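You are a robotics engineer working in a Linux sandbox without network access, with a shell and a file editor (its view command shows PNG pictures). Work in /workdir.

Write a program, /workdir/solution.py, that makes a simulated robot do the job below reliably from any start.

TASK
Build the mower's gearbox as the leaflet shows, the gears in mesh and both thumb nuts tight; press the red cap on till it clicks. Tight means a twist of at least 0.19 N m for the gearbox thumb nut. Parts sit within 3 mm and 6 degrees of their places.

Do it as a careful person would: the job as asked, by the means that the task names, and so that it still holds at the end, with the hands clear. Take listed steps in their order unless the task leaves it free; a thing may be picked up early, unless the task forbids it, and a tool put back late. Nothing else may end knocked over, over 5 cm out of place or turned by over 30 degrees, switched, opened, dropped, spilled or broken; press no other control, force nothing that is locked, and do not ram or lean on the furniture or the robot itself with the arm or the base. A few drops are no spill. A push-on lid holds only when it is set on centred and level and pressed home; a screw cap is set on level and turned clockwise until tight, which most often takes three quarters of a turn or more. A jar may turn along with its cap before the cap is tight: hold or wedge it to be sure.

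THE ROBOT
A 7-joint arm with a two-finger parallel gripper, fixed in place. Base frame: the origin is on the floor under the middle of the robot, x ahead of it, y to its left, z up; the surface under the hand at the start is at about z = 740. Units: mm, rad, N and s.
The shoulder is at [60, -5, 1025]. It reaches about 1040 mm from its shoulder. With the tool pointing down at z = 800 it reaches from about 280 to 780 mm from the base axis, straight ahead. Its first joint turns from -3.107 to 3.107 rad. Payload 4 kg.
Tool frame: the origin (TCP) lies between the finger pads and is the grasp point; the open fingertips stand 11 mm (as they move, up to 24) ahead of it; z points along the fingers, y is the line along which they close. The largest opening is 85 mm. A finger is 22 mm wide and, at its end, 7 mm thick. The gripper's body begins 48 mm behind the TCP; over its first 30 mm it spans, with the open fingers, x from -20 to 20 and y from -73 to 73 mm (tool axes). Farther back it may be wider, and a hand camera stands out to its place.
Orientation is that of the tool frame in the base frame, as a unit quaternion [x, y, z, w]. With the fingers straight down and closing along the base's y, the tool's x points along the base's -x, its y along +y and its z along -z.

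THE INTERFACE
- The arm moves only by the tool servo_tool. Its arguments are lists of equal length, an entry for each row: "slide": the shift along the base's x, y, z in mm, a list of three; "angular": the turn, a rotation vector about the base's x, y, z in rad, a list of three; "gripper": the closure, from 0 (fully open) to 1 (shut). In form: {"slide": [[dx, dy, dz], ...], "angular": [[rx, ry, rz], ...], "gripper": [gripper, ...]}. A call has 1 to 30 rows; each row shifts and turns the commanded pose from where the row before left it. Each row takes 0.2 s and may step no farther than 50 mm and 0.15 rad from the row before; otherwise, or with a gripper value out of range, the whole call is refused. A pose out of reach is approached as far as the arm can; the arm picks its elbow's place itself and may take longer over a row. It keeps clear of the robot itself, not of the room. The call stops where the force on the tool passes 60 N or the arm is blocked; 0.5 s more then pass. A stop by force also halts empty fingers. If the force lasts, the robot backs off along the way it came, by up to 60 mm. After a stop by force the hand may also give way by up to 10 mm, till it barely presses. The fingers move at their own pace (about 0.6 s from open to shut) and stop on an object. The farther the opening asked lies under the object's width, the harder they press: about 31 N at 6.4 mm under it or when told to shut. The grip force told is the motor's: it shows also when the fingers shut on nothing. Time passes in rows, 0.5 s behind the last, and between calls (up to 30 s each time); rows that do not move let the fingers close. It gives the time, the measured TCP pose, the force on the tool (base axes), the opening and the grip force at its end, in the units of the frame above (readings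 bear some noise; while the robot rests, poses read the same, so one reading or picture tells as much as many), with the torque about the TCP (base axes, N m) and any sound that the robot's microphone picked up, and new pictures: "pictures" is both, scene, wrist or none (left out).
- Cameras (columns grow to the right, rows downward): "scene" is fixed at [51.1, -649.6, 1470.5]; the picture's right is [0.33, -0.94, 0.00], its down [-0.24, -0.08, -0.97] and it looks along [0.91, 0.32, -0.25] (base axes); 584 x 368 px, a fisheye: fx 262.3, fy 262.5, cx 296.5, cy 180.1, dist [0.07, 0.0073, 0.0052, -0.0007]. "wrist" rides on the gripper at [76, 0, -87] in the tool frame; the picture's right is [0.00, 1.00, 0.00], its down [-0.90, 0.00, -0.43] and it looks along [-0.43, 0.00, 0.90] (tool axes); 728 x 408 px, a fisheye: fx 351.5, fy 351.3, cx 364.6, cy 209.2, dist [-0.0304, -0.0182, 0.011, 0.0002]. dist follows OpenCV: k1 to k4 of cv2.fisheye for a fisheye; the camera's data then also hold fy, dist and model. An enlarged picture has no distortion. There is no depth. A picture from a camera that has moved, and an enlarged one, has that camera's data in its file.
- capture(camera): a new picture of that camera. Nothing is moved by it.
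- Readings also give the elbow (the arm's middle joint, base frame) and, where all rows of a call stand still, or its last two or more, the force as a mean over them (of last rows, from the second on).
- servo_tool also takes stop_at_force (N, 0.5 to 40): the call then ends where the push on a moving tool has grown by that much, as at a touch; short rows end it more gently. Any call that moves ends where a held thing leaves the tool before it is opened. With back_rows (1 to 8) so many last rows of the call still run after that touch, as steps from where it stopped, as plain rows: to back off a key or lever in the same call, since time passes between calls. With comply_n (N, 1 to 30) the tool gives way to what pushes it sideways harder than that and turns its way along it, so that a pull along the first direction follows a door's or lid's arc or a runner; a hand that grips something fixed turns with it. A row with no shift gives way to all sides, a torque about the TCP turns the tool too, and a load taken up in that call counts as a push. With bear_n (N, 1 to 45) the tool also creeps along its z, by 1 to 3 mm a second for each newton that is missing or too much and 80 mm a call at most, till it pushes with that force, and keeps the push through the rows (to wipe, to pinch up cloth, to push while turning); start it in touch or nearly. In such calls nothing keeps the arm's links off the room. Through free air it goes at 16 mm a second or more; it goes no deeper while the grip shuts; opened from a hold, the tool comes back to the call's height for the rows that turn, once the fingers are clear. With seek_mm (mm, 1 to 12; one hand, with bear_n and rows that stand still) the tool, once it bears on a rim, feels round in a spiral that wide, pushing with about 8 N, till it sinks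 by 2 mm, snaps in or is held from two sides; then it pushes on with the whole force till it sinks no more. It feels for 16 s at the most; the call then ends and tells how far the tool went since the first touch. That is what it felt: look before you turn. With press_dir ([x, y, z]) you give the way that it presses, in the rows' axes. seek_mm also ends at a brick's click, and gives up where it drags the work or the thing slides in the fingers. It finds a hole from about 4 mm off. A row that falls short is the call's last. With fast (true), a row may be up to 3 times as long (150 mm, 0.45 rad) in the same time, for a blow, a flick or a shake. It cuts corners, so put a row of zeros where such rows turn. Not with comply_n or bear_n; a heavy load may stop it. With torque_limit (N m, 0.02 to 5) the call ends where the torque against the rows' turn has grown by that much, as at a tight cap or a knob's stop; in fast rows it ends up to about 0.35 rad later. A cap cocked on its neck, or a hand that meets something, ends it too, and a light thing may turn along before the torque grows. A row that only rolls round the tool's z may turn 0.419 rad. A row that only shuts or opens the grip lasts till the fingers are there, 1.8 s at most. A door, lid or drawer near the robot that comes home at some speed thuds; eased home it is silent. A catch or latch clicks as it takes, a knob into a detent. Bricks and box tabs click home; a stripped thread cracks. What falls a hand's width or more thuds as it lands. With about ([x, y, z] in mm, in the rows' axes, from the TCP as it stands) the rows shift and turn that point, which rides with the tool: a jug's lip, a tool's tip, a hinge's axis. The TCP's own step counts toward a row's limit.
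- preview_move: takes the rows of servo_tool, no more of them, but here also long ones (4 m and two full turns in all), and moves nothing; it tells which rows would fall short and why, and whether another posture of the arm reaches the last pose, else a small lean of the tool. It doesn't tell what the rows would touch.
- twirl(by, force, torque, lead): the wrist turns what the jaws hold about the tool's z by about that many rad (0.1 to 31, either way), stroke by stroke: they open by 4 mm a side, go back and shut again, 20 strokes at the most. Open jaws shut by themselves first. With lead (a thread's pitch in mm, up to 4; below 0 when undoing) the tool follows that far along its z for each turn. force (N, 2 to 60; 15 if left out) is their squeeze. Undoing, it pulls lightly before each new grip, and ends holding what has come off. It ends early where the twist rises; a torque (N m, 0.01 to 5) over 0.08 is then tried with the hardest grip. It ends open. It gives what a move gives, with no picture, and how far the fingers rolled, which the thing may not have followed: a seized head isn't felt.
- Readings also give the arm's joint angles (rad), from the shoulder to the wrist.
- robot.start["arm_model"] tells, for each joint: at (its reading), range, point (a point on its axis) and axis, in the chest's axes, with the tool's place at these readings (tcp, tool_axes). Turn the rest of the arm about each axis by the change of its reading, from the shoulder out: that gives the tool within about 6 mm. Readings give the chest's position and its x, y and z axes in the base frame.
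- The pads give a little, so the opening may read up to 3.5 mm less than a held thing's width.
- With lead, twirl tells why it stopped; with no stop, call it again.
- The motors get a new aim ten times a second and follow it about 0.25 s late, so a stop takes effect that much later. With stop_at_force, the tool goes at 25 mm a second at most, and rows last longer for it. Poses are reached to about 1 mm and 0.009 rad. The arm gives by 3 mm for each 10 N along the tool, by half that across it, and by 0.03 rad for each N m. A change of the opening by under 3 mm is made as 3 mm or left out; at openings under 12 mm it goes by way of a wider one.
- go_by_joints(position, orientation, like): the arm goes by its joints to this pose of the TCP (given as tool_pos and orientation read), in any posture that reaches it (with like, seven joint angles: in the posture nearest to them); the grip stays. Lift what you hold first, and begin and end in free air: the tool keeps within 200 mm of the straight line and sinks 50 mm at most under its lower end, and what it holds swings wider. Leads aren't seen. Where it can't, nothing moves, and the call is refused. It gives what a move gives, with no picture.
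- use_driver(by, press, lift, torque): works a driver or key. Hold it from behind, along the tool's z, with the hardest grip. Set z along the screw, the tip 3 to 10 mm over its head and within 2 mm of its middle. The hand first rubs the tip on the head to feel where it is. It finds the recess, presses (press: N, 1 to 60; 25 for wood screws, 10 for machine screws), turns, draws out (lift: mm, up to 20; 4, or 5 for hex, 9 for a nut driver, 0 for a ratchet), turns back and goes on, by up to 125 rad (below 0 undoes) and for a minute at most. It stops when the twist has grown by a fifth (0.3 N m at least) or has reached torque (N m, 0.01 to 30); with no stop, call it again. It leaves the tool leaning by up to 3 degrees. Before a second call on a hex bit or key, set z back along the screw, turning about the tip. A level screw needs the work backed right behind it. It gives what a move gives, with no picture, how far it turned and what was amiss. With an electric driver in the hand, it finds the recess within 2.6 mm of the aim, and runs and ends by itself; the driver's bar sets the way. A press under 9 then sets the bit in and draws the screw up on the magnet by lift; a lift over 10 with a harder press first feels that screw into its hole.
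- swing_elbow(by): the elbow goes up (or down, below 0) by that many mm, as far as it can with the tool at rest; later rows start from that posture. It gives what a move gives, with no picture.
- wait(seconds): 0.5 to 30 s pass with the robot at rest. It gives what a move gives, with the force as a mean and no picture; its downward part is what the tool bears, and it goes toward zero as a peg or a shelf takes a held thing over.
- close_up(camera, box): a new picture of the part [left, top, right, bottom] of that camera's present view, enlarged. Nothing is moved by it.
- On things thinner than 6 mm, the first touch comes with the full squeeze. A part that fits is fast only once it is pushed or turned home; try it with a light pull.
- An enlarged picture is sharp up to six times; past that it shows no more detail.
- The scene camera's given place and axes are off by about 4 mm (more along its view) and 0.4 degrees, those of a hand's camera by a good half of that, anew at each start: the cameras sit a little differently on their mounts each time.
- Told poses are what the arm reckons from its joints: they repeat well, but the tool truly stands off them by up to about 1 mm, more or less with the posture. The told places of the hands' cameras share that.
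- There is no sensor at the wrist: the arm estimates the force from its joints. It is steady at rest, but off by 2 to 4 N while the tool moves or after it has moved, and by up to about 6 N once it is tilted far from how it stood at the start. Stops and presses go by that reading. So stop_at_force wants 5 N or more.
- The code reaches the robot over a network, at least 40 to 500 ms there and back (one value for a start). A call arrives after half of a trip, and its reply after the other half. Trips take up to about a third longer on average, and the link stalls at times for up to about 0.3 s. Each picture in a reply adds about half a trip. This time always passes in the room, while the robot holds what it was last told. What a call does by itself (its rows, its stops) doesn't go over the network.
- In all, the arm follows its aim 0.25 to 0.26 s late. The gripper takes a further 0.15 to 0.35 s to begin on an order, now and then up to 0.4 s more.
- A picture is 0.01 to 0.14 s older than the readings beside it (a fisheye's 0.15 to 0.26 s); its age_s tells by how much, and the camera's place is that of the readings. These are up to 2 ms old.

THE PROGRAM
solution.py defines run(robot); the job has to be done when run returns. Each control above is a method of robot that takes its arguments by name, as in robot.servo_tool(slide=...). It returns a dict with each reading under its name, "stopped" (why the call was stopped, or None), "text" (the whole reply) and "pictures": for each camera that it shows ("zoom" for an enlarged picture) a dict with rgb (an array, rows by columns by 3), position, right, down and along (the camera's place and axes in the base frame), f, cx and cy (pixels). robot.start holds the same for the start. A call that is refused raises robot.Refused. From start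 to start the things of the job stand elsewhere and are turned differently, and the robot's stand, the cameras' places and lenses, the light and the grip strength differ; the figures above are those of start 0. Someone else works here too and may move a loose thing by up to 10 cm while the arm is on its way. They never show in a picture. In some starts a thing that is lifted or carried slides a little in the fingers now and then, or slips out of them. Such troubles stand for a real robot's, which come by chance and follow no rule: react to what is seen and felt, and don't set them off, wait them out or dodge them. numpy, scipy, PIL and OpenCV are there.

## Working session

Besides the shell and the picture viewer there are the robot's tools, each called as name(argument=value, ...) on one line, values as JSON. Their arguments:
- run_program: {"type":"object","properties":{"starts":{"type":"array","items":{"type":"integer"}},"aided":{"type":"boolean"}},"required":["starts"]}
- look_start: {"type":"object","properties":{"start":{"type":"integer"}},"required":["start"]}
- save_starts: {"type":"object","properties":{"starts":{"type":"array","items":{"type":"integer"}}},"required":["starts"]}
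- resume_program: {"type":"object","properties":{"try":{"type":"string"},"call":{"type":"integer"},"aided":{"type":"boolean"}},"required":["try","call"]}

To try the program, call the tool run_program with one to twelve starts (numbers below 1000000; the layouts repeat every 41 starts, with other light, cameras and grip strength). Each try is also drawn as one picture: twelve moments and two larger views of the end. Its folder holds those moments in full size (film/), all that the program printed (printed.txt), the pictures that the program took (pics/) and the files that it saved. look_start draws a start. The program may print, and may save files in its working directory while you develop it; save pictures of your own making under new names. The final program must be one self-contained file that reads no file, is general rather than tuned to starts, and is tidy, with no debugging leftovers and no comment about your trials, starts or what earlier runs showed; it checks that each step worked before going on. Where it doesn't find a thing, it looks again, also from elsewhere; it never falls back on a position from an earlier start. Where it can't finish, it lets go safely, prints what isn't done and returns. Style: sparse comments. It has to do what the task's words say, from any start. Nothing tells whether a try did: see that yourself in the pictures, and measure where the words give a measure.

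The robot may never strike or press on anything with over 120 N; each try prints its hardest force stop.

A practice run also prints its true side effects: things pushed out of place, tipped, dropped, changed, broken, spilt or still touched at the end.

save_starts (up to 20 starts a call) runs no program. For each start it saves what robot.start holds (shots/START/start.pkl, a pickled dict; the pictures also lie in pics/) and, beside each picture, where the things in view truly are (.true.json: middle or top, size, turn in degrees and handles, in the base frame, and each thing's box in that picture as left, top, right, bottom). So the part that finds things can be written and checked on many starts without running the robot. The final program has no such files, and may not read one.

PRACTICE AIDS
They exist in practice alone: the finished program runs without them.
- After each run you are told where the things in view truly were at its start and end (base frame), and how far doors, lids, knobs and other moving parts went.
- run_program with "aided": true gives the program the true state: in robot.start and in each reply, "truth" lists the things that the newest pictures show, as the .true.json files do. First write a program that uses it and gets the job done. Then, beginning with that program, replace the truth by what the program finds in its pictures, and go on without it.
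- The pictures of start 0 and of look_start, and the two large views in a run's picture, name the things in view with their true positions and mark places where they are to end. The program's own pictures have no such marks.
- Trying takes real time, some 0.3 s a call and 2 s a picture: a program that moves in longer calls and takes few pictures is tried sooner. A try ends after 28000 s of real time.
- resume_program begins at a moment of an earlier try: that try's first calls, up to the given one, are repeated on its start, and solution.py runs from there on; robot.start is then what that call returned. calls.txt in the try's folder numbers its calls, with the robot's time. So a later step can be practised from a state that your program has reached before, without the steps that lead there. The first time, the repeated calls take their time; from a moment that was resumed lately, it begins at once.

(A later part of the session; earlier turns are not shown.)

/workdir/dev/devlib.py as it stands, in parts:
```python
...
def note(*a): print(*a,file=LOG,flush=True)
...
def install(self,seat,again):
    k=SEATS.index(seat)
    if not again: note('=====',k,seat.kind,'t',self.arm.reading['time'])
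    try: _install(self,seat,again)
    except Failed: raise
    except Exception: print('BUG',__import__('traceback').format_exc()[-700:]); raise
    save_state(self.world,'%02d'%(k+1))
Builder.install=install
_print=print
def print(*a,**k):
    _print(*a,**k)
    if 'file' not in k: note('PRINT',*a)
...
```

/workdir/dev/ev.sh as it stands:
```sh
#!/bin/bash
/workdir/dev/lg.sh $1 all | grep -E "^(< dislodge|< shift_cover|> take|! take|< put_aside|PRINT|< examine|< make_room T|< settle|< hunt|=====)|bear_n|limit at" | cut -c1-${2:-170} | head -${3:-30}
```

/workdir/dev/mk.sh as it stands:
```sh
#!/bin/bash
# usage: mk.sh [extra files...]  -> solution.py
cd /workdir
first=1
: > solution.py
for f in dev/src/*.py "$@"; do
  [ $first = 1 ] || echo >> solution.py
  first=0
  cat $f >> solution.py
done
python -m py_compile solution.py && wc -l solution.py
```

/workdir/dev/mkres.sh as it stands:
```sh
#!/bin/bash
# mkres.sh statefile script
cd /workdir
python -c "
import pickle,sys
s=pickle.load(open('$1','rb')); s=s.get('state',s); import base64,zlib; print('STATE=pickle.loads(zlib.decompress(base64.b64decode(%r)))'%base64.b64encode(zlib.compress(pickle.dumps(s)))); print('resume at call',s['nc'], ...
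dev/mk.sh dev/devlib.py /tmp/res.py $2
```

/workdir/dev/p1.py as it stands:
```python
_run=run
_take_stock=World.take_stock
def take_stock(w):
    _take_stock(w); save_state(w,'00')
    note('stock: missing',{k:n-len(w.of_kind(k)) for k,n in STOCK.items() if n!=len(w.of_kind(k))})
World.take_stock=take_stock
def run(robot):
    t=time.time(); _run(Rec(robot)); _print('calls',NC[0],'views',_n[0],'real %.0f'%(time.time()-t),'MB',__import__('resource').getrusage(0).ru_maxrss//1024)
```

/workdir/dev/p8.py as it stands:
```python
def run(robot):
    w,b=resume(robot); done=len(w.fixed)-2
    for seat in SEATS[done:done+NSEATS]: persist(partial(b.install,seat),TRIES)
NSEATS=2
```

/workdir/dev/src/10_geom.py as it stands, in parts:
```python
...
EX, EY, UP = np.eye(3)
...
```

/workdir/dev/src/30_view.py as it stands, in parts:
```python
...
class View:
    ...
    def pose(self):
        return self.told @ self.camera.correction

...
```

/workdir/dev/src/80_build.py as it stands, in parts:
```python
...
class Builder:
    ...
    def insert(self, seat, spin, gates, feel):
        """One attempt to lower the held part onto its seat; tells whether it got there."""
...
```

run_program(starts=[45,47,48,49,50,51], aided=true)

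```text
start 45: the program ran to its end; ended at 1196 s after 590 calls; force stops 0; side effects: none; picture: runs/036_start45/film.png
truly, at the start (base frame, mm): bronze bushing middle [609.0, 139.0, 751.0], turned -2.0 degrees; plain shaft middle [492.0, -255.0, 788.0], turned -90.0 degrees; dowel pin middle [636.0, -340.0, 754.0], turned -161.0 degrees; bronze bushing middle [383.0, 423.0, 751.0], turned -116.0 degrees; plain shaft middle [492.0, -298.0, 788.0], turned -90.0 degrees; short spacer middle [688.0, 199.0, 744.0], turned -136.0 degrees; double gear middle [491.0, 365.0, 752.0], turned -93.0 degrees; long spacer middle [603.0, 395.0, 751.0], turned -47.0 degrees; long spacer middle [426.0, 480.0, 751.0], turned -39.0 degrees; double gear middle [354.0, 322.0, 752.0], turned 70.0 degrees; short spacer middle [492.0, 214.0, 744.0], turned 133.0 degrees; input shaft middle [407.0, -520.0, 794.0], turned -57.0 degrees; output shaft middle [607.0, -290.0, 780.0], turned 72.0 degrees; bronze gear middle [352.0, -280.0, 749.0], turned -96.0 degrees; gearbox cover middle [350.0, -20.0, 752.0], turned -90.0 degrees; belt pulley middle [552.0, -504.0, 749.0], turned -80.0 degrees
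truly, at the end (base frame, mm): plain shaft middle [520.0, 20.0, 794.0], turned 148.0 degrees; dowel pin middle [581.0, -115.0, 829.0], turned 34.0 degrees; plain shaft middle [520.0, -40.0, 794.0], turned -179.0 degrees; dowel pin middle [459.0, 40.0, 829.0], turned -3.0 degrees; input shaft middle [520.0, 80.0, 810.0], turned -148.0 degrees; output shaft middle [520.0, -100.0, 796.0], turned 4.0 degrees; gearbox cover middle [520.0, -20.0, 838.0], turned -90.0 degrees; belt pulley middle [552.0, -504.0, 749.0], turned -80.0 degrees; gearbox thumb nut middle [336.0, 186.0, 752.0], turned -149.0 degrees; gearbox thumb nut middle [324.0, 483.0, 752.0], turned 28.0 degrees
'Fixture' object has no attribute 'height'

Trouble: 'Fixture' object has no attribute 'height'.
BUG if self.tried is seat and self.settle(seat):
                              ~~~~~~~~~~~^^^^^^
  File "solution.py", line 2456, in g
    try: r=f(self,*a,**k)
           ~^^^^^^^^^^^^^
  File "solution.py", line 2333, in settle
    self.world.loose = [thing for thing in self.world.loose if thing not in self.world.collides(part)]
                                                                            ~~~~~~~~~~~~~~~~~~~^^^^^^
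  File "solution.py", line 1392, in collides
    core = thing.pose(UP * np.linspace(0.1, 0.9, 7)[:, None] * thing.model.height)
                                                               ^^^^^^^^^^^^^^^^^^
AttributeError: 'Fixture' object has no attribute 'height'

Trouble: 'Fixture' object has no attribute 'height'.
BUG if self.tried is seat and self.settle(seat):
                              ~~~~~~~~~~~^^^^^^
  File "solution.py", line 2456, in g
    try: r=f(self,*a,**k)
           ~^^^^^^^^^^^^^
  File "solution.py", line 2333, in settle
    self.world.loose = [thing for thing in self.world.loose if thing not in self.world.collides(part)]
                                                                            ~~~~~~~~~~~~~~~~~~~^^^^^^
  File "solution.py", line 1392, in collides
    core = thing.pose(UP * np.linspace(0.1, 0.9, 7)[:, None] * thing.model.height)
                                                               ^^^^^^^^^^^^^^^^^^
AttributeError: 'Fixture' object has no attribute 'height'

Trouble: 'Fixture' object has no attribute 'height'.
BUG if self.tried is seat and self.settle(seat):
                              ~~~~~~~~~~~^^^^^^
  File "solution.py", line 2456, in g
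    try: r=f(self,*a,**k)
           ~^^^^^^^^^^^^^
  File "solution.py", line 2333, in settle
    self.world.loose = [thing for thing in self.world.loose if thing not in self.world.collides(part)]
                                                                            ~~~~~~~~~~~~~~~~~~~^^^^^^
  File "solution.py", line 1392, in collides
    core = thing.pose(UP * np.linspace(0.1, 0.9, 7)[:, None] * thing.model.height)
                                                               ^^^^^^^^^^^^^^^^^^
AttributeError: 'Fixture' object has no attribute 'height'

Trouble: 'Fixture' object has no attribute 'height'.
Stopped, as a step failed 7 times. Not fitted: cover, thumb nut, thumb nut, pulley, red cap.
calls 590 views 120 real 718 MB 286

start 47: the program ran to its end; ended at 1898 s after 893 calls; force stops 0; side effects: none; picture: runs/036_start47/film.png
truly, at the start (base frame, mm): bronze bushing middle [331.0, 138.0, 751.0], turned 170.0 degrees; plain shaft middle [508.0, -293.0, 788.0], turned -92.0 degrees; dowel pin middle [459.0, -98.0, 762.0], turned -31.0 degrees; bronze bushing middle [383.0, 181.0, 751.0], turned 16.0 degrees; plain shaft middle [507.0, -336.0, 788.0], turned -92.0 degrees; double gear middle [484.0, 200.0, 752.0], turned 91.0 degrees; long spacer middle [273.0, 143.0, 751.0], turned -2.0 degrees; long spacer middle [628.0, 324.0, 751.0], turned 150.0 degrees; double gear middle [345.0, 341.0, 752.0], turned 21.0 degrees; short spacer middle [319.0, 240.0, 744.0], turned 29.0 degrees; input shaft middle [390.0, -424.0, 794.0], turned -104.0 degrees; output shaft middle [568.0, -334.0, 780.0], turned 158.0 degrees; bronze gear middle [321.0, -323.0, 749.0], turned -90.0 degrees; gearbox cover middle [363.0, -96.0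, 752.0], turned -89.0 degrees; belt pulley middle [642.0, -377.0, 749.0], turned -103.0 degrees; gearbox thumb nut middle [648.0, 257.0, 752.0], turned -152.0 degrees
truly, at the end (base frame, mm): plain shaft middle [520.0, -30.0, 794.0], turned 133.0 degrees; dowel pin middle [581.0, -165.0, 829.0], turned 63.0 degrees; plain shaft middle [520.0, -90.0, 794.0], turned 177.0 degrees; dowel pin middle [459.0, -10.0, 829.0], turned 142.0 degrees; input shaft middle [520.0, 30.0, 810.0], turned 167.0 degrees; output shaft middle [521.0, -150.0, 796.0], turned 81.0 degrees; gearbox cover middle [520.0, -70.0, 838.0], turned -90.0 degrees; belt pulley middle [642.0, -377.0, 749.0], turned -103.0 degrees; gearbox thumb nut middle [645.0, 263.0, 752.0], turned 139.0 degrees; gearbox thumb nut middle [503.0, 117.0, 752.0], turned -21.0 degrees; red shaft cap middle [262.0, -171.0, 747.0], turned -168.0 degrees
Fixture' object has no attribute 'height'

Trouble: 'Fixture' object has no attribute 'height'.
BUG if self.tried is seat and self.settle(seat):
                              ~~~~~~~~~~~^^^^^^
  File "solution.py", line 2456, in g
    try: r=f(self,*a,**k)
           ~^^^^^^^^^^^^^
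  File "solution.py", line 2333, in settle
    self.world.loose = [thing for thing in self.world.loose if thing not in self.world.collides(part)]
                                                                            ~~~~~~~~~~~~~~~~~~~^^^^^^
  File "solution.py", line 1392, in collides
    core = thing.pose(UP * np.linspace(0.1, 0.9, 7)[:, None] * thing.model.height)
                                                               ^^^^^^^^^^^^^^^^^^
AttributeError: 'Fixture' object has no attribute 'height'

Trouble: 'Fixture' object has no attribute 'height'.
BUG if self.tried is seat and self.settle(seat):
                              ~~~~~~~~~~~^^^^^^
  File "solution.py", line 2456, in g
    try: r=f(self,*a,**k)
           ~^^^^^^^^^^^^^
  File "solution.py", line 2333, in settle
    self.world.loose = [thing for thing in self.world.loose if thing not in self.world.collides(part)]
                                                                            ~~~~~~~~~~~~~~~~~~~^^^^^^
  File "solution.py", line 1392, in collides
    core = thing.pose(UP * np.linspace(0.1, 0.9, 7)[:, None] * thing.model.height)
                                                               ^^^^^^^^^^^^^^^^^^
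AttributeError: 'Fixture' object has no attribute 'height'

Trouble: 'Fixture' object has no attribute 'height'.
BUG if self.tried is seat and self.settle(seat):
                              ~~~~~~~~~~~^^^^^^
  File "solution.py", line 2456, in g
    try: r=f(self,*a,**k)
           ~^^^^^^^^^^^^^
  File "solution.py", line 2333, in settle
    self.world.loose = [thing for thing in self.world.loose if thing not in self.world.collides(part)]
                                                                            ~~~~~~~~~~~~~~~~~~~^^^^^^
  File "solution.py", line 1392, in collides
    core = thing.pose(UP * np.linspace(0.1, 0.9, 7)[:, None] * thing.model.height)
                                                               ^^^^^^^^^^^^^^^^^^
AttributeError: 'Fixture' object has no attribute 'height'

Trouble: 'Fixture' object has no attribute 'height'.
Stopped, as a step failed 7 times. Not fitted: cover, thumb nut, thumb nut, pulley, red cap.
calls 893 views 182 real 1222 MB 384

start 48: the program ran to its end; ended at 1208 s after 630 calls; force stops 0; side effects: none; picture: runs/036_start48/film.png
truly, at the start (base frame, mm): bronze bushing middle [579.0, 591.0, 751.0], turned -38.0 degrees; plain shaft middle [691.0, 99.0, 788.0], turned -43.0 degrees; bronze bushing middle [250.0, 397.0, 751.0], turned -140.0 degrees; plain shaft middle [722.0, 70.0, 788.0], turned -43.0 degrees; dowel pin middle [312.0, 117.0, 754.0], turned -147.0 degrees; short spacer middle [340.0, 483.0, 744.0], turned 99.0 degrees; double gear middle [148.0, 592.0, 752.0], turned -148.0 degrees; long spacer middle [37.0, 404.0, 751.0], turned -69.0 degrees; long spacer middle [541.0, 471.0, 751.0], turned 143.0 degrees; double gear middle [103.0, 451.0, 752.0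], turned -45.0 degrees; short spacer middle [176.0, 344.0, 744.0], turned 96.0 degrees; input shaft middle [662.0, 198.0, 802.0], turned -177.0 degrees; output shaft middle [643.0, 333.0, 780.0], turned -57.0 degrees; bronze gear middle [551.0, -12.0, 749.0], turned -168.0 degrees; gearbox cover middle [363.0, 211.0, 752.0], turned -41.0 degrees; belt pulley middle [810.0, 140.0, 749.0], turned -42.0 degrees
truly, at the end (base frame, mm): plain shaft middle [495.0, 311.0, 794.0], turned -89.0 degrees; dowel pin middle [438.0, 282.0, 829.0], turned -56.0 degrees; plain shaft middle [537.0, 269.0, 794.0], turned -86.0 degrees; dowel pin middle [633.0, 259.0, 829.0], turned 139.0 degrees; input shaft middle [452.0, 354.0, 810.0], turned 152.0 degrees; output shaft middle [580.0, 227.0, 796.0], turned -86.0 degrees; gearbox cover middle [523.0, 283.0, 838.0], turned -45.0 degrees; belt pulley middle [810.0, 140.0, 749.0], turned -42.0 degrees; gearbox thumb nut middle [286.0, 427.0, 752.0], turned 151.0 degrees; gearbox thumb nut middle [302.0, 546.0, 752.0], turned 38.0 degrees; red shaft cap middle [616.0, 96.0, 747.0], turned -104.0 degrees
'Fixture' object has no attribute 'height'

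Trouble: 'Fixture' object has no attribute 'height'.
BUG if self.tried is seat and self.settle(seat):
                              ~~~~~~~~~~~^^^^^^
  File "solution.py", line 2456, in g
    try: r=f(self,*a,**k)
           ~^^^^^^^^^^^^^
  File "solution.py", line 2333, in settle
    self.world.loose = [thing for thing in self.world.loose if thing not in self.world.collides(part)]
                                                                            ~~~~~~~~~~~~~~~~~~~^^^^^^
  File "solution.py", line 1392, in collides
    core = thing.pose(UP * np.linspace(0.1, 0.9, 7)[:, None] * thing.model.height)
                                                               ^^^^^^^^^^^^^^^^^^
AttributeError: 'Fixture' object has no attribute 'height'

Trouble: 'Fixture' object has no attribute 'height'.
BUG if self.tried is seat and self.settle(seat):
                              ~~~~~~~~~~~^^^^^^
  File "solution.py", line 2456, in g
    try: r=f(self,*a,**k)
           ~^^^^^^^^^^^^^
  File "solution.py", line 2333, in settle
    self.world.loose = [thing for thing in self.world.loose if thing not in self.world.collides(part)]
                                                                            ~~~~~~~~~~~~~~~~~~~^^^^^^
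  File "solution.py", line 1392, in collides
    core = thing.pose(UP * np.linspace(0.1, 0.9, 7)[:, None] * thing.model.height)
                                                               ^^^^^^^^^^^^^^^^^^
AttributeError: 'Fixture' object has no attribute 'height'

Trouble: 'Fixture' object has no attribute 'height'.
BUG if self.tried is seat and self.settle(seat):
                              ~~~~~~~~~~~^^^^^^
  File "solution.py", line 2456, in g
    try: r=f(self,*a,**k)
           ~^^^^^^^^^^^^^
  File "solution.py", line 2333, in settle
    self.world.loose = [thing for thing in self.world.loose if thing not in self.world.collides(part)]
                                                                            ~~~~~~~~~~~~~~~~~~~^^^^^^
  File "solution.py", line 1392, in collides
    core = thing.pose(UP * np.linspace(0.1, 0.9, 7)[:, None] * thing.model.height)
                                                               ^^^^^^^^^^^^^^^^^^
AttributeError: 'Fixture' object has no attribute 'height'

Trouble: 'Fixture' object has no attribute 'height'.
Stopped, as a step failed 7 times. Not fitted: cover, thumb nut, thumb nut, pulley, red cap.
calls 630 views 130 real 726 MB 299

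start 49: the program ran to its end; ended at 1214 s after 608 calls; force stops 0; side effects: none; picture: runs/036_start49/film.png
truly, at the start (base frame, mm): bronze bushing middle [610.0, 73.0, 751.0], turned 43.0 degrees; plain shaft middle [512.0, -352.0, 788.0], turned -87.0 degrees; bronze bushing middle [666.0, 381.0, 751.0], turned 71.0 degrees; plain shaft middle [514.0, -395.0, 788.0], turned -87.0 degrees; dowel pin middle [345.0, -384.0, 754.0], turned 0.0 degrees; short spacer middle [687.0, 229.0, 744.0], turned -165.0 degrees; double gear middle [411.0, 265.0, 752.0], turned -86.0 degrees; long spacer middle [283.0, 141.0, 751.0], turned -167.0 degrees; long spacer middle [316.0, 435.0, 751.0], turned -96.0 degrees; double gear middle [287.0, 291.0, 752.0], turned 75.0 degrees; short spacer middle [634.0, 162.0, 744.0], turned 138.0 degrees; input shaft middle [596.0, -403.0, 794.0], turned -144.0 degrees; output shaft middle [382.0, -459.0, 780.0], turned -47.0 degrees; bronze gear middle [335.0, -287.0, 749.0], turned 98.0 degrees; gearbox cover middle [341.0, -53.0, 752.0], turned 87.0 degrees; belt pulley middle [507.0, -274.0, 749.0], turned -85.0 degrees
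truly, at the end (base frame, mm): plain shaft middle [520.0, -31.0, 794.0], turned 141.0 degrees; dowel pin middle [459.0, -10.0, 829.0], turned 71.0 degrees; plain shaft middle [520.0, -91.0, 794.0], turned -176.0 degrees; dowel pin middle [581.0, -165.0, 829.0], turned -91.0 degrees; input shaft middle [521.0, 30.0, 810.0], turned 125.0 degrees; output shaft middle [520.0, -150.0, 796.0], turned -123.0 degrees; gearbox cover middle [521.0, -71.0, 838.0], turned -90.0 degrees; belt pulley middle [507.0, -274.0, 749.0], turned -85.0 degrees; gearbox thumb nut middle [566.0, 161.0, 752.0], turned -135.0 degrees; gearbox thumb nut middle [526.0, 425.0, 752.0], turned 119.0 degrees; red shaft cap middle [301.0, -391.0, 747.0], turned -22.0 degrees
'Fixture' object has no attribute 'height'

Trouble: 'Fixture' object has no attribute 'height'.
BUG if self.tried is seat and self.settle(seat):
                              ~~~~~~~~~~~^^^^^^
  File "solution.py", line 2456, in g
    try: r=f(self,*a,**k)
           ~^^^^^^^^^^^^^
  File "solution.py", line 2333, in settle
    self.world.loose = [thing for thing in self.world.loose if thing not in self.world.collides(part)]
                                                                            ~~~~~~~~~~~~~~~~~~~^^^^^^
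  File "solution.py", line 1392, in collides
    core = thing.pose(UP * np.linspace(0.1, 0.9, 7)[:, None] * thing.model.height)
                                                               ^^^^^^^^^^^^^^^^^^
AttributeError: 'Fixture' object has no attribute 'height'

Trouble: 'Fixture' object has no attribute 'height'.
BUG if self.tried is seat and self.settle(seat):
                              ~~~~~~~~~~~^^^^^^
  File "solution.py", line 2456, in g
    try: r=f(self,*a,**k)
           ~^^^^^^^^^^^^^
  File "solution.py", line 2333, in settle
    self.world.loose = [thing for thing in self.world.loose if thing not in self.world.collides(part)]
                                                                            ~~~~~~~~~~~~~~~~~~~^^^^^^
  File "solution.py", line 1392, in collides
    core = thing.pose(UP * np.linspace(0.1, 0.9, 7)[:, None] * thing.model.height)
                                                               ^^^^^^^^^^^^^^^^^^
AttributeError: 'Fixture' object has no attribute 'height'

Trouble: 'Fixture' object has no attribute 'height'.
BUG if self.tried is seat and self.settle(seat):
                              ~~~~~~~~~~~^^^^^^
  File "solution.py", line 2456, in g
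    try: r=f(self,*a,**k)
           ~^^^^^^^^^^^^^
  File "solution.py", line 2333, in settle
    self.world.loose = [thing for thing in self.world.loose if thing not in self.world.collides(part)]
                                                                            ~~~~~~~~~~~~~~~~~~~^^^^^^
  File "solution.py", line 1392, in collides
    core = thing.pose(UP * np.linspace(0.1, 0.9, 7)[:, None] * thing.model.height)
                                                               ^^^^^^^^^^^^^^^^^^
AttributeError: 'Fixture' object has no attribute 'height'

Trouble: 'Fixture' object has no attribute 'height'.
Stopped, as a step failed 7 times. Not fitted: cover, thumb nut, thumb nut, pulley, red cap.
calls 608 views 119 real 701 MB 285

start 50: the program ran to its end; ended at 1165 s after 600 calls; force stops 0; side effects: none; picture: runs/036_start50/film.png
truly, at the start (base frame, mm): bronze bushing middle [177.0, 654.0, 751.0], turned 134.0 degrees; plain shaft middle [685.0, 127.0, 788.0], turned -48.0 degrees; dowel pin middle [423.0, 12.0, 754.0], turned 19.0 degrees; bronze bushing middle [37.0, 425.0, 751.0], turned 21.0 degrees; plain shaft middle [714.0, 95.0, 788.0], turned -48.0 degrees; short spacer middle [256.0, 482.0, 744.0], turned 176.0 degrees; double gear middle [174.0, 361.0, 752.0], turned -55.0 degrees; long spacer middle [535.0, 424.0, 751.0], turned 66.0 degrees; long spacer middle [511.0, 475.0, 751.0], turned -22.0 degrees; double gear middle [76.0, 503.0, 752.0], turned -48.0 degrees; short spacer middle [340.0, 432.0, 744.0], turned -153.0 degrees; input shaft middle [666.0, -134.0, 794.0], turned 110.0 degrees; output shaft middle [885.0, 140.0, 780.0], turned -19.0 degrees; bronze gear middle [529.0, -3.0, 749.0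], turned 42.0 degrees; gearbox cover middle [393.0, 193.0, 752.0], turned -42.0 degrees; belt pulley middle [700.0, 245.0, 749.0], turned -134.0 degrees
truly, at the end (base frame, mm): plain shaft middle [460.0, 347.0, 794.0], turned -94.0 degrees; dowel pin middle [402.0, 317.0, 829.0], turned -26.0 degrees; plain shaft middle [502.0, 304.0, 794.0], turned -93.0 degrees; dowel pin middle [598.0, 294.0, 829.0], turned 74.0 degrees; input shaft middle [417.0, 389.0, 810.0], turned 65.0 degrees; output shaft middle [545.0, 262.0, 796.0], turned -75.0 degrees; gearbox cover middle [488.0, 318.0, 838.0], turned -45.0 degrees; belt pulley middle [700.0, 245.0, 749.0], turned -134.0 degrees; gearbox thumb nut middle [366.0, 655.0, 752.0], turned 48.0 degrees; gearbox thumb nut middle [196.0, 576.0, 752.0], turned 17.0 degrees; red shaft cap middle [827.0, 128.0, 747.0], turned -139.0 degrees
'Fixture' object has no attribute 'height'

Trouble: 'Fixture' object has no attribute 'height'.
BUG if self.tried is seat and self.settle(seat):
                              ~~~~~~~~~~~^^^^^^
  File "solution.py", line 2456, in g
    try: r=f(self,*a,**k)
           ~^^^^^^^^^^^^^
  File "solution.py", line 2333, in settle
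    self.world.loose = [thing for thing in self.world.loose if thing not in self.world.collides(part)]
                                                                            ~~~~~~~~~~~~~~~~~~~^^^^^^
  File "solution.py", line 1392, in collides
    core = thing.pose(UP * np.linspace(0.1, 0.9, 7)[:, None] * thing.model.height)
                                                               ^^^^^^^^^^^^^^^^^^
AttributeError: 'Fixture' object has no attribute 'height'

Trouble: 'Fixture' object has no attribute 'height'.
BUG if self.tried is seat and self.settle(seat):
                              ~~~~~~~~~~~^^^^^^
  File "solution.py", line 2456, in g
    try: r=f(self,*a,**k)
           ~^^^^^^^^^^^^^
  File "solution.py", line 2333, in settle
    self.world.loose = [thing for thing in self.world.loose if thing not in self.world.collides(part)]
                                                                            ~~~~~~~~~~~~~~~~~~~^^^^^^
  File "solution.py", line 1392, in collides
    core = thing.pose(UP * np.linspace(0.1, 0.9, 7)[:, None] * thing.model.height)
                                                               ^^^^^^^^^^^^^^^^^^
AttributeError: 'Fixture' object has no attribute 'height'

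Trouble: 'Fixture' object has no attribute 'height'.
BUG if self.tried is seat and self.settle(seat):
                              ~~~~~~~~~~~^^^^^^
  File "solution.py", line 2456, in g
    try: r=f(self,*a,**k)
           ~^^^^^^^^^^^^^
  File "solution.py", line 2333, in settle
    self.world.loose = [thing for thing in self.world.loose if thing not in self.world.collides(part)]
                                                                            ~~~~~~~~~~~~~~~~~~~^^^^^^
  File "solution.py", line 1392, in collides
    core = thing.pose(UP * np.linspace(0.1, 0.9, 7)[:, None] * thing.model.height)
                                                               ^^^^^^^^^^^^^^^^^^
AttributeError: 'Fixture' object has no attribute 'height'

Trouble: 'Fixture' object has no attribute 'height'.
Stopped, as a step failed 7 times. Not fitted: cover, thumb nut, thumb nut, pulley, red cap.
calls 600 views 121 real 700 MB 284

start 51: the program ran to its end; ended at 1582 s after 791 calls; force stops 0; side effects: none; picture: runs/036_start51/film.png
truly, at the start (base frame, mm): bronze bushing middle [651.0, 76.0, 751.0], turned 1.0 degrees; plain shaft middle [499.0, -373.0, 788.0], turned -96.0 degrees; bronze bushing middle [621.0, 202.0, 751.0], turned 51.0 degrees; plain shaft middle [494.0, -416.0, 788.0], turned -96.0 degrees; dowel pin middle [312.0, -461.0, 754.0], turned 61.0 degrees; short spacer middle [353.0, 80.0, 744.0], turned 90.0 degrees; double gear middle [469.0, 298.0, 752.0], turned -17.0 degrees; long spacer middle [614.0, -181.0, 751.0], turned 135.0 degrees; long spacer middle [594.0, 70.0, 751.0], turned 79.0 degrees; double gear middle [343.0, 296.0, 752.0], turned 178.0 degrees; short spacer middle [612.0, -10.0, 744.0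], turned -74.0 degrees; input shaft middle [460.0, -656.0, 755.0], turned 163.0 degrees; output shaft middle [569.0, -352.0, 780.0], turned -68.0 degrees; bronze gear middle [323.0, -389.0, 749.0], turned 90.0 degrees; gearbox cover middle [349.0, -126.0, 752.0], turned -93.0 degrees; belt pulley middle [643.0, -339.0, 749.0], turned -119.0 degrees
truly, at the end (base frame, mm): plain shaft middle [520.0, -80.0, 794.0], turned 145.0 degrees; dowel pin middle [459.0, -60.0, 829.0], turned -172.0 degrees; plain shaft middle [520.0, -141.0, 794.0], turned 173.0 degrees; dowel pin middle [581.0, -215.0, 829.0], turned -32.0 degrees; input shaft middle [520.0, -20.0, 810.0], turned -136.0 degrees; output shaft middle [520.0, -200.0, 796.0], turned -141.0 degrees; gearbox cover middle [520.0, -121.0, 838.0], turned -90.0 degrees; belt pulley middle [643.0, -339.0, 749.0], turned -119.0 degrees; gearbox thumb nut middle [434.0, 131.0, 752.0], turned 94.0 degrees; gearbox thumb nut middle [307.0, 121.0, 752.0], turned 77.0 degrees
'Fixture' object has no attribute 'height'

Trouble: 'Fixture' object has no attribute 'height'.
BUG if self.tried is seat and self.settle(seat):
                              ~~~~~~~~~~~^^^^^^
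  File "solution.py", line 2456, in g
    try: r=f(self,*a,**k)
           ~^^^^^^^^^^^^^
  File "solution.py", line 2333, in settle
    self.world.loose = [thing for thing in self.world.loose if thing not in self.world.collides(part)]
                                                                            ~~~~~~~~~~~~~~~~~~~^^^^^^
  File "solution.py", line 1392, in collides
    core = thing.pose(UP * np.linspace(0.1, 0.9, 7)[:, None] * thing.model.height)
                                                               ^^^^^^^^^^^^^^^^^^
AttributeError: 'Fixture' object has no attribute 'height'

Trouble: 'Fixture' object has no attribute 'height'.
BUG if self.tried is seat and self.settle(seat):
                              ~~~~~~~~~~~^^^^^^
  File "solution.py", line 2456, in g
    try: r=f(self,*a,**k)
           ~^^^^^^^^^^^^^
  File "solution.py", line 2333, in settle
    self.world.loose = [thing for thing in self.world.loose if thing not in self.world.collides(part)]
                                                                            ~~~~~~~~~~~~~~~~~~~^^^^^^
  File "solution.py", line 1392, in collides
    core = thing.pose(UP * np.linspace(0.1, 0.9, 7)[:, None] * thing.model.height)
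                                                               ^^^^^^^^^^^^^^^^^^
AttributeError: 'Fixture' object has no attribute 'height'

Trouble: 'Fixture' object has no attribute 'height'.
BUG if self.tried is seat and self.settle(seat):
                              ~~~~~~~~~~~^^^^^^
  File "solution.py", line 2456, in g
    try: r=f(self,*a,**k)
           ~^^^^^^^^^^^^^
  File "solution.py", line 2333, in settle
    self.world.loose = [thing for thing in self.world.loose if thing not in self.world.collides(part)]
                                                                            ~~~~~~~~~~~~~~~~~~~^^^^^^
  File "solution.py", line 1392, in collides
    core = thing.pose(UP * np.linspace(0.1, 0.9, 7)[:, None] * thing.model.height)
                                                               ^^^^^^^^^^^^^^^^^^
AttributeError: 'Fixture' object has no attribute 'height'

Trouble: 'Fixture' object has no attribute 'height'.
Stopped, as a step failed 7 times. Not fitted: cover, thumb nut, thumb nut, pulley, red cap.
calls 791 views 156 real 983 MB 315
```

```bash
cd /workdir/dev && python - <<'EOF'
import sys; sys.path.insert(0,'/workdir/dev'); from ed import *
sub('src/60_world.py','core = thing.pose(UP * np.linspace(0.1, 0.9, 7)[:, None] * thing.model.height)','core = thing.pose(np.linspace(0.2, 1.8, 7)[:, None] * UP * thing.model.centre)')
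sub('devlib.py','''    except Exception: print('BUG',__import__('traceback').format_exc()[-700:]); raise
''','''    except Exception as e: note('BUG',__import__('traceback').format_exc()); _print('BUG',repr(e)); raise SystemExit
''')
EOF
cd ..; grep -h "Trouble" runs/036*/printed.txt | grep -v Fixture | sort | uniq -c; dev/mkres.sh runs/036_start49/state_15.pkl dev/p8.py
```

```text
      1 Trouble: the bushing is no longer where it was.
      1 Trouble: the short spacer is no longer where it was.
2502 solution.pyresume at call 500
```

resume_program(try="036_start49", call=500, aided=true)

```text
start 49: the program ran to its end; ended at 1357 s after 99 calls; force stops 0; side effects: none; picture: runs/037_start49/film.png
truly, at the start (base frame, mm): bronze bushing middle [610.0, 73.0, 751.0], turned 43.0 degrees; plain shaft middle [512.0, -352.0, 788.0], turned -87.0 degrees; bronze bushing middle [666.0, 381.0, 751.0], turned 71.0 degrees; plain shaft middle [514.0, -395.0, 788.0], turned -87.0 degrees; dowel pin middle [345.0, -384.0, 754.0], turned 0.0 degrees; short spacer middle [687.0, 229.0, 744.0], turned -165.0 degrees; double gear middle [411.0, 265.0, 752.0], turned -86.0 degrees; long spacer middle [283.0, 141.0, 751.0], turned -167.0 degrees; long spacer middle [316.0, 435.0, 751.0], turned -96.0 degrees; double gear middle [287.0, 291.0, 752.0], turned 75.0 degrees; short spacer middle [634.0, 162.0, 744.0], turned 138.0 degrees; input shaft middle [596.0, -403.0, 794.0], turned -144.0 degrees; output shaft middle [382.0, -459.0, 780.0], turned -47.0 degrees; bronze gear middle [335.0, -287.0, 749.0], turned 98.0 degrees; gearbox cover middle [341.0, -53.0, 752.0], turned 87.0 degrees; belt pulley middle [507.0, -274.0, 749.0], turned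 -85.0 degrees
truly, at the end (base frame, mm): plain shaft middle [520.0, -31.0, 794.0], turned 141.0 degrees; dowel pin middle [459.0, -10.0, 829.0], turned 72.0 degrees; plain shaft middle [520.0, -91.0, 794.0], turned -177.0 degrees; dowel pin middle [581.0, -165.0, 829.0], turned -91.0 degrees; input shaft middle [521.0, 30.0, 810.0], turned 125.0 degrees; output shaft middle [520.0, -150.0, 796.0], turned -123.0 degrees; gearbox cover middle [521.0, -71.0, 838.0], turned -90.0 degrees; belt pulley middle [507.0, -274.0, 749.0], turned -85.0 degrees; gearbox thumb nut middle [566.0, 161.0, 752.0], turned -135.0 degrees; gearbox thumb nut middle [520.0, 77.0, 847.0], turned 69.0 degrees; gearbox leaflet middle [799.0, -65.0, 873.0], turned -83.0 degrees
```

```bash
cd /workdir && dev/mk.sh dev/devlib.py dev/p1.py; rm -rf runs/00[2-9]*/pics runs/01*/pics
```

```text
2504 solution.py
```

run_program(starts=[52,53,54,55,56,57], aided=true)

```text
start 52: the program ran to its end; ended at 1958 s after 751 calls; force stops 0; side effects: none; picture: runs/038_start52/film.png
truly, at the start (base frame, mm): bronze bushing middle [144.0, 591.0, 751.0], turned -169.0 degrees; plain shaft middle [575.0, 227.0, 788.0], turned -41.0 degrees; dowel pin middle [583.0, -53.0, 754.0], turned -55.0 degrees; bronze bushing middle [451.0, 622.0, 751.0], turned -158.0 degrees; plain shaft middle [608.0, 199.0, 788.0], turned -41.0 degrees; dowel pin middle [712.0, 191.0, 754.0], turned -129.0 degrees; short spacer middle [141.0, 493.0, 744.0], turned -113.0 degrees; double gear middle [271.0, 753.0, 752.0], turned -162.0 degrees; long spacer middle [154.0, 441.0, 751.0], turned -144.0 degrees; long spacer middle [190.0, 522.0, 751.0], turned -11.0 degrees; double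 gear middle [35.0, 575.0, 752.0], turned 132.0 degrees; short spacer middle [306.0, 588.0, 744.0], turned -103.0 degrees; input shaft middle [727.0, 3.0, 794.0], turned -24.0 degrees; output shaft middle [636.0, 264.0, 780.0], turned -113.0 degrees; bronze gear middle [486.0, 128.0, 749.0], turned 40.0 degrees; gearbox cover middle [322.0, 313.0, 752.0], turned 138.0 degrees
truly, at the end (base frame, mm): plain shaft middle [424.0, 453.0, 794.0], turned -85.0 degrees; dowel pin middle [563.0, 400.0, 829.0], turned -101.0 degrees; plain shaft middle [467.0, 410.0, 794.0], turned -86.0 degrees; dowel pin middle [367.0, 424.0, 829.0], turned -173.0 degrees; output shaft middle [509.0, 368.0, 796.0], turned -144.0 degrees; gearbox cover middle [453.0, 424.0, 838.0], turned -45.0 degrees; belt pulley middle [382.0, 495.0, 845.0], turned -10.0 degrees; gearbox thumb nut middle [348.0, 528.0, 847.0], turned -73.0 degrees; gearbox thumb nut middle [556.0, 321.0, 847.0], turned -75.0 degrees; red shaft cap middle [382.0, 495.0, 862.0], turned -116.0 degrees; gearbox leaflet middle [698.0, 505.0, 873.0], turned -55.0 degrees
The gearbox is built.
calls 751 views 150 real 1129 MB 292

start 53: the program ran to its end; ended at 1819 s after 746 calls; force stops 0; side effects: none; picture: runs/038_start53/film.png
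truly, at the start (base frame, mm): bronze bushing middle [529.0, -327.0, 751.0], turned -80.0 degrees; plain shaft middle [173.0, -506.0, 788.0], turned -113.0 degrees; dowel pin middle [203.0, -148.0, 754.0], turned -83.0 degrees; bronze bushing middle [349.0, -514.0, 751.0], turned 117.0 degrees; plain shaft middle [156.0, -545.0, 788.0], turned -113.0 degrees; dowel pin middle [277.0, -356.0, 762.0], turned 62.0 degrees; double gear middle [717.0, -176.0, 752.0], turned 36.0 degrees; long spacer middle [440.0, -416.0, 751.0], turned -137.0 degrees; long spacer middle [581.0, -55.0, 751.0], turned -100.0 degrees; double gear middle [493.0, -7.0, 752.0], turned 44.0 degrees; short spacer middle [536.0, -178.0, 744.0], turned 53.0 degrees; input shaft middle [307.0, -689.0, 794.0], turned -23.0 degrees; output shaft middle [68.0, -434.0, 780.0], turned -26.0 degrees; bronze gear middle [-81.0, -712.0, 749.0], turned 166.0 degrees; gearbox cover middle [233.0, -262.0, 752.0], turned -135.0 degrees; belt pulley middle [331.0, -590.0, 749.0], turned 37.0 degrees
truly, at the end (base frame, mm): plain shaft middle [382.0, -354.0, 794.0], turned 96.0 degrees; dowel pin middle [329.0, -492.0, 829.0], turned -173.0 degrees; plain shaft middle [339.0, -396.0, 794.0], turned 111.0 degrees; dowel pin middle [353.0, -296.0, 829.0], turned 137.0 degrees; output shaft middle [297.0, -439.0, 796.0], turned -145.0 degrees; gearbox cover middle [353.0, -382.0, 838.0], turned -135.0 degrees; belt pulley middle [424.0, -311.0, 845.0], turned -83.0 degrees; gearbox thumb nut middle [250.0, -486.0, 847.0], turned 24.0 degrees; gearbox thumb nut middle [458.0, -278.0, 847.0], turned -161.0 degrees; red shaft cap middle [424.0, -311.0, 862.0], turned 45.0 degrees; gearbox leaflet middle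 [612.0, -521.0, 873.0], turned -134.0 degrees
The gearbox is built.
calls 746 views 149 real 1057 MB 294

start 54: the program ran to its end; ended at 2214 s after 937 calls; force stops 0; side effects: none; picture: runs/038_start54/film.png
truly, at the start (base frame, mm): bronze bushing middle [316.0, 493.0, 751.0], turned -123.0 degrees; plain shaft middle [518.0, -17.0, 788.0], turned -77.0 degrees; dowel pin middle [424.0, 42.0, 754.0], turned 68.0 degrees; bronze bushing middle [416.0, 452.0, 751.0], turned 52.0 degrees; plain shaft middle [527.0, -59.0, 788.0], turned -77.0 degrees; dowel pin middle [645.0, 21.0, 754.0], turned 63.0 degrees; short spacer middle [663.0, 423.0, 744.0], turned 158.0 degrees; double gear middle [617.0, 635.0, 752.0], turned -5.0 degrees; long spacer middle [627.0, 359.0, 751.0], turned -58.0 degrees; long spacer middle [720.0, 529.0, 751.0], turned -9.0 degrees; double gear middle [336.0, 614.0, 752.0], turned -156.0 degrees; short spacer middle [587.0, 544.0, 744.0], turned 158.0 degrees; input shaft middle [399.0, -193.0, 794.0], turned 20.0 degrees; output shaft middle [651.0, -77.0, 780.0], turned 79.0 degrees; bronze gear middle [325.0, -39.0, 749.0], turned 34.0 degrees; gearbox cover middle [335.0, 240.0, 752.0], turned -110.0 degrees
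truly, at the end (base frame, mm): plain shaft middle [520.0, 220.0, 794.0], turned 148.0 degrees; dowel pin middle [459.0, 240.0, 829.0], turned -81.0 degrees; plain shaft middle [520.0, 160.0, 794.0], turned -168.0 degrees; dowel pin middle [581.0, 85.0, 829.0], turned -29.0 degrees; output shaft middle [520.0, 100.0, 796.0], turned 1.0 degrees; gearbox cover middle [521.0, 180.0, 838.0], turned -90.0 degrees; belt pulley middle [520.0, 280.0, 845.0], turned 109.0 degrees; gearbox thumb nut middle [520.0, 327.0, 847.0], turned -105.0 degrees; gearbox thumb nut middle [520.0, 33.0, 847.0], turned -111.0 degrees; red shaft cap middle [521.0, 280.0, 862.0], turned -69.0 degrees; gearbox leaflet middle [803.0, 103.0, 873.0], turned -92.0 degrees
Trouble: the thumb nut slipped out of the fingers.
Trouble: the thumb nut slipped out of the fingers.
Trouble: the pulley slipped out of the fingers.
The gearbox is built.
calls 937 views 179 real 1192 MB 308

start 55: the program ran to its end; ended at 4380 s after 1654 calls; force stops 0; side effects: none; picture: runs/038_start55/film.png
truly, at the start (base frame, mm): bronze bushing middle [528.0, -609.0, 751.0], turned 75.0 degrees; plain shaft middle [257.0, -650.0, 788.0], turned -136.0 degrees; dowel pin middle [33.0, -673.0, 754.0], turned -52.0 degrees; bronze bushing middle [477.0, -222.0, 751.0], turned 159.0 degrees; plain shaft middle [226.0, -680.0, 788.0], turned -136.0 degrees; dowel pin middle [5.0, -579.0, 754.0], turned 151.0 degrees; short spacer middle [563.0, -306.0, 744.0], turned -39.0 degrees; double gear middle [752.0, -177.0, 752.0], turned 124.0 degrees; long spacer middle [487.0, -144.0, 751.0], turned 153.0 degrees; long spacer middle [638.0, -475.0, 751.0], turned 65.0 degrees; double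 gear middle [802.0, -349.0, 752.0], turned 155.0 degrees; short spacer middle [715.0, -54.0, 744.0], turned 145.0 degrees; input shaft middle [32.0, -654.0, 755.0], turned -126.0 degrees; output shaft middle [344.0, -742.0, 780.0], turned 132.0 degrees; bronze gear middle [159.0, -531.0, 749.0], turned -40.0 degrees; gearbox cover middle [334.0, -359.0, 752.0], turned -134.0 degrees
truly, at the end (base frame, mm): plain shaft middle [488.0, -459.0, 794.0], turned -136.0 degrees; dowel pin middle [436.0, -598.0, 829.0], turned 8.0 degrees; plain shaft middle [446.0, -502.0, 794.0], turned 164.0 degrees; dowel pin middle [459.0, -402.0, 829.0], turned 14.0 degrees; output shaft middle [403.0, -544.0, 796.0], turned 164.0 degrees; gearbox cover middle [460.0, -488.0, 838.0], turned -135.0 degrees; belt pulley middle [531.0, -417.0, 845.0], turned 148.0 degrees; gearbox thumb nut middle [356.0, -592.0, 847.0], turned -156.0 degrees; gearbox thumb nut middle [564.0, -384.0, 847.0], turned 116.0 degrees; red shaft cap middle [531.0, -417.0, 862.0], turned 126.0 degrees; gearbox leaflet middle [679.0, -670.0, 873.0], turned -131.0 degrees
Trouble: the fingers did not close on the bushing as they should.
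Trouble: the thumb nut slipped out of the fingers.
The gearbox is built.
calls 1654 views 360 real 2376 MB 390

start 56: the program ran to its end; ended at 2175 s after 823 calls; force stops 0; side effects: none; picture: runs/038_start56/film.png
truly, at the start (base frame, mm): bronze bushing middle [673.0, -317.0, 751.0], turned 42.0 degrees; plain shaft middle [125.0, -576.0, 788.0], turned -116.0 degrees; dowel pin middle [-111.0, -630.0, 754.0], turned 73.0 degrees; bronze bushing middle [468.0, -479.0, 751.0], turned 43.0 degrees; plain shaft middle [106.0, -614.0, 788.0], turned -116.0 degrees; dowel pin middle [-119.0, -592.0, 754.0], turned -97.0 degrees; short spacer middle [407.0, -165.0, 744.0], turned 160.0 degrees; double gear middle [593.0, -93.0, 752.0], turned 53.0 degrees; long spacer middle [464.0, -298.0, 751.0], turned 143.0 degrees; long spacer middle [528.0, -303.0, 751.0], turned -136.0 degrees; double gear middle [449.0, -1.0, 752.0], turned 13.0 degrees; short spacer middle [425.0, -463.0, 744.0], turned -142.0 degrees; input shaft middle [199.0, -694.0, 794.0], turned 39.0 degrees; output shaft middle [404.0, -538.0, 780.0], turned -63.0 degrees; bronze gear middle [-22.0, -496.0, 749.0], turned -145.0 degrees; gearbox cover middle [202.0, -313.0, 752.0], turned -137.0 degrees
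truly, at the end (base frame, mm): plain shaft middle [347.0, -389.0, 794.0], turned 95.0 degrees; dowel pin middle [294.0, -527.0, 829.0], turned -61.0 degrees; plain shaft middle [304.0, -431.0, 794.0], turned 110.0 degrees; dowel pin middle [317.0, -332.0, 829.0], turned 8.0 degrees; output shaft middle [262.0, -474.0, 796.0], turned 180.0 degrees; gearbox cover middle [319.0, -417.0, 838.0], turned -135.0 degrees; belt pulley middle [389.0, -346.0, 845.0], turned -84.0 degrees; gearbox thumb nut middle [214.0, -521.0, 847.0], turned 81.0 degrees; gearbox thumb nut middle [422.0, -313.0, 847.0], turned 5.0 degrees; red shaft cap middle [389.0, -346.0, 862.0], turned 43.0 degrees; gearbox leaflet middle [538.0, -612.0, 873.0], turned -139.0 degrees
Trouble: the thumb nut is no longer where it was.
The gearbox is built.
calls 823 views 157 real 1157 MB 309

start 57: the program ran to its end; ended at 1652 s after 710 calls; force stops 0; side effects: none; picture: runs/038_start57/film.png
truly, at the start (base frame, mm): bronze bushing middle [691.0, 285.0, 751.0], turned -138.0 degrees; plain shaft middle [492.0, -305.0, 788.0], turned -90.0 degrees; dowel pin middle [282.0, -547.0, 754.0], turned -19.0 degrees; bronze bushing middle [551.0, 122.0, 751.0], turned -157.0 degrees; plain shaft middle [492.0, -348.0, 788.0], turned -90.0 degrees; dowel pin middle [500.0, -539.0, 754.0], turned 97.0 degrees; double gear middle [516.0, 317.0, 752.0], turned 169.0 degrees; long spacer middle [487.0, 236.0, 751.0], turned 103.0 degrees; long spacer middle [616.0, 199.0, 751.0], turned -140.0 degrees; double gear middle [343.0, 365.0, 752.0], turned -151.0 degrees; short spacer middle [664.0, 198.0, 744.0], turned -177.0 degrees; input shaft middle [380.0, -476.0,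 794.0], turned 131.0 degrees; output shaft middle [360.0, -411.0, 780.0], turned -105.0 degrees; bronze gear middle [594.0, -422.0, 749.0], turned 57.0 degrees; gearbox cover middle [351.0, -41.0, 752.0], turned -96.0 degrees; belt pulley middle [623.0, -59.0, 749.0], turned 14.0 degrees
truly, at the end (base frame, mm): plain shaft middle [520.0, -30.0, 794.0], turned 136.0 degrees; dowel pin middle [581.0, -165.0, 829.0], turned -108.0 degrees; plain shaft middle [520.0, -90.0, 794.0], turned 180.0 degrees; dowel pin middle [459.0, -10.0, 829.0], turned 22.0 degrees; output shaft middle [520.0, -150.0, 796.0], turned 136.0 degrees; gearbox cover middle [520.0, -70.0, 838.0], turned -90.0 degrees; belt pulley middle [520.0, 30.0, 845.0], turned -81.0 degrees; gearbox thumb nut middle [520.0, -217.0, 847.0], turned 71.0 degrees; gearbox thumb nut middle [520.0, 77.0, 847.0], turned 64.0 degrees; red shaft cap middle [520.0, 30.0, 862.0], turned 20.0 degrees; gearbox leaflet middle [769.0, -62.0, 873.0], turned -90.0 degrees
The gearbox is built.
calls 710 views 139 real 949 MB 285
```

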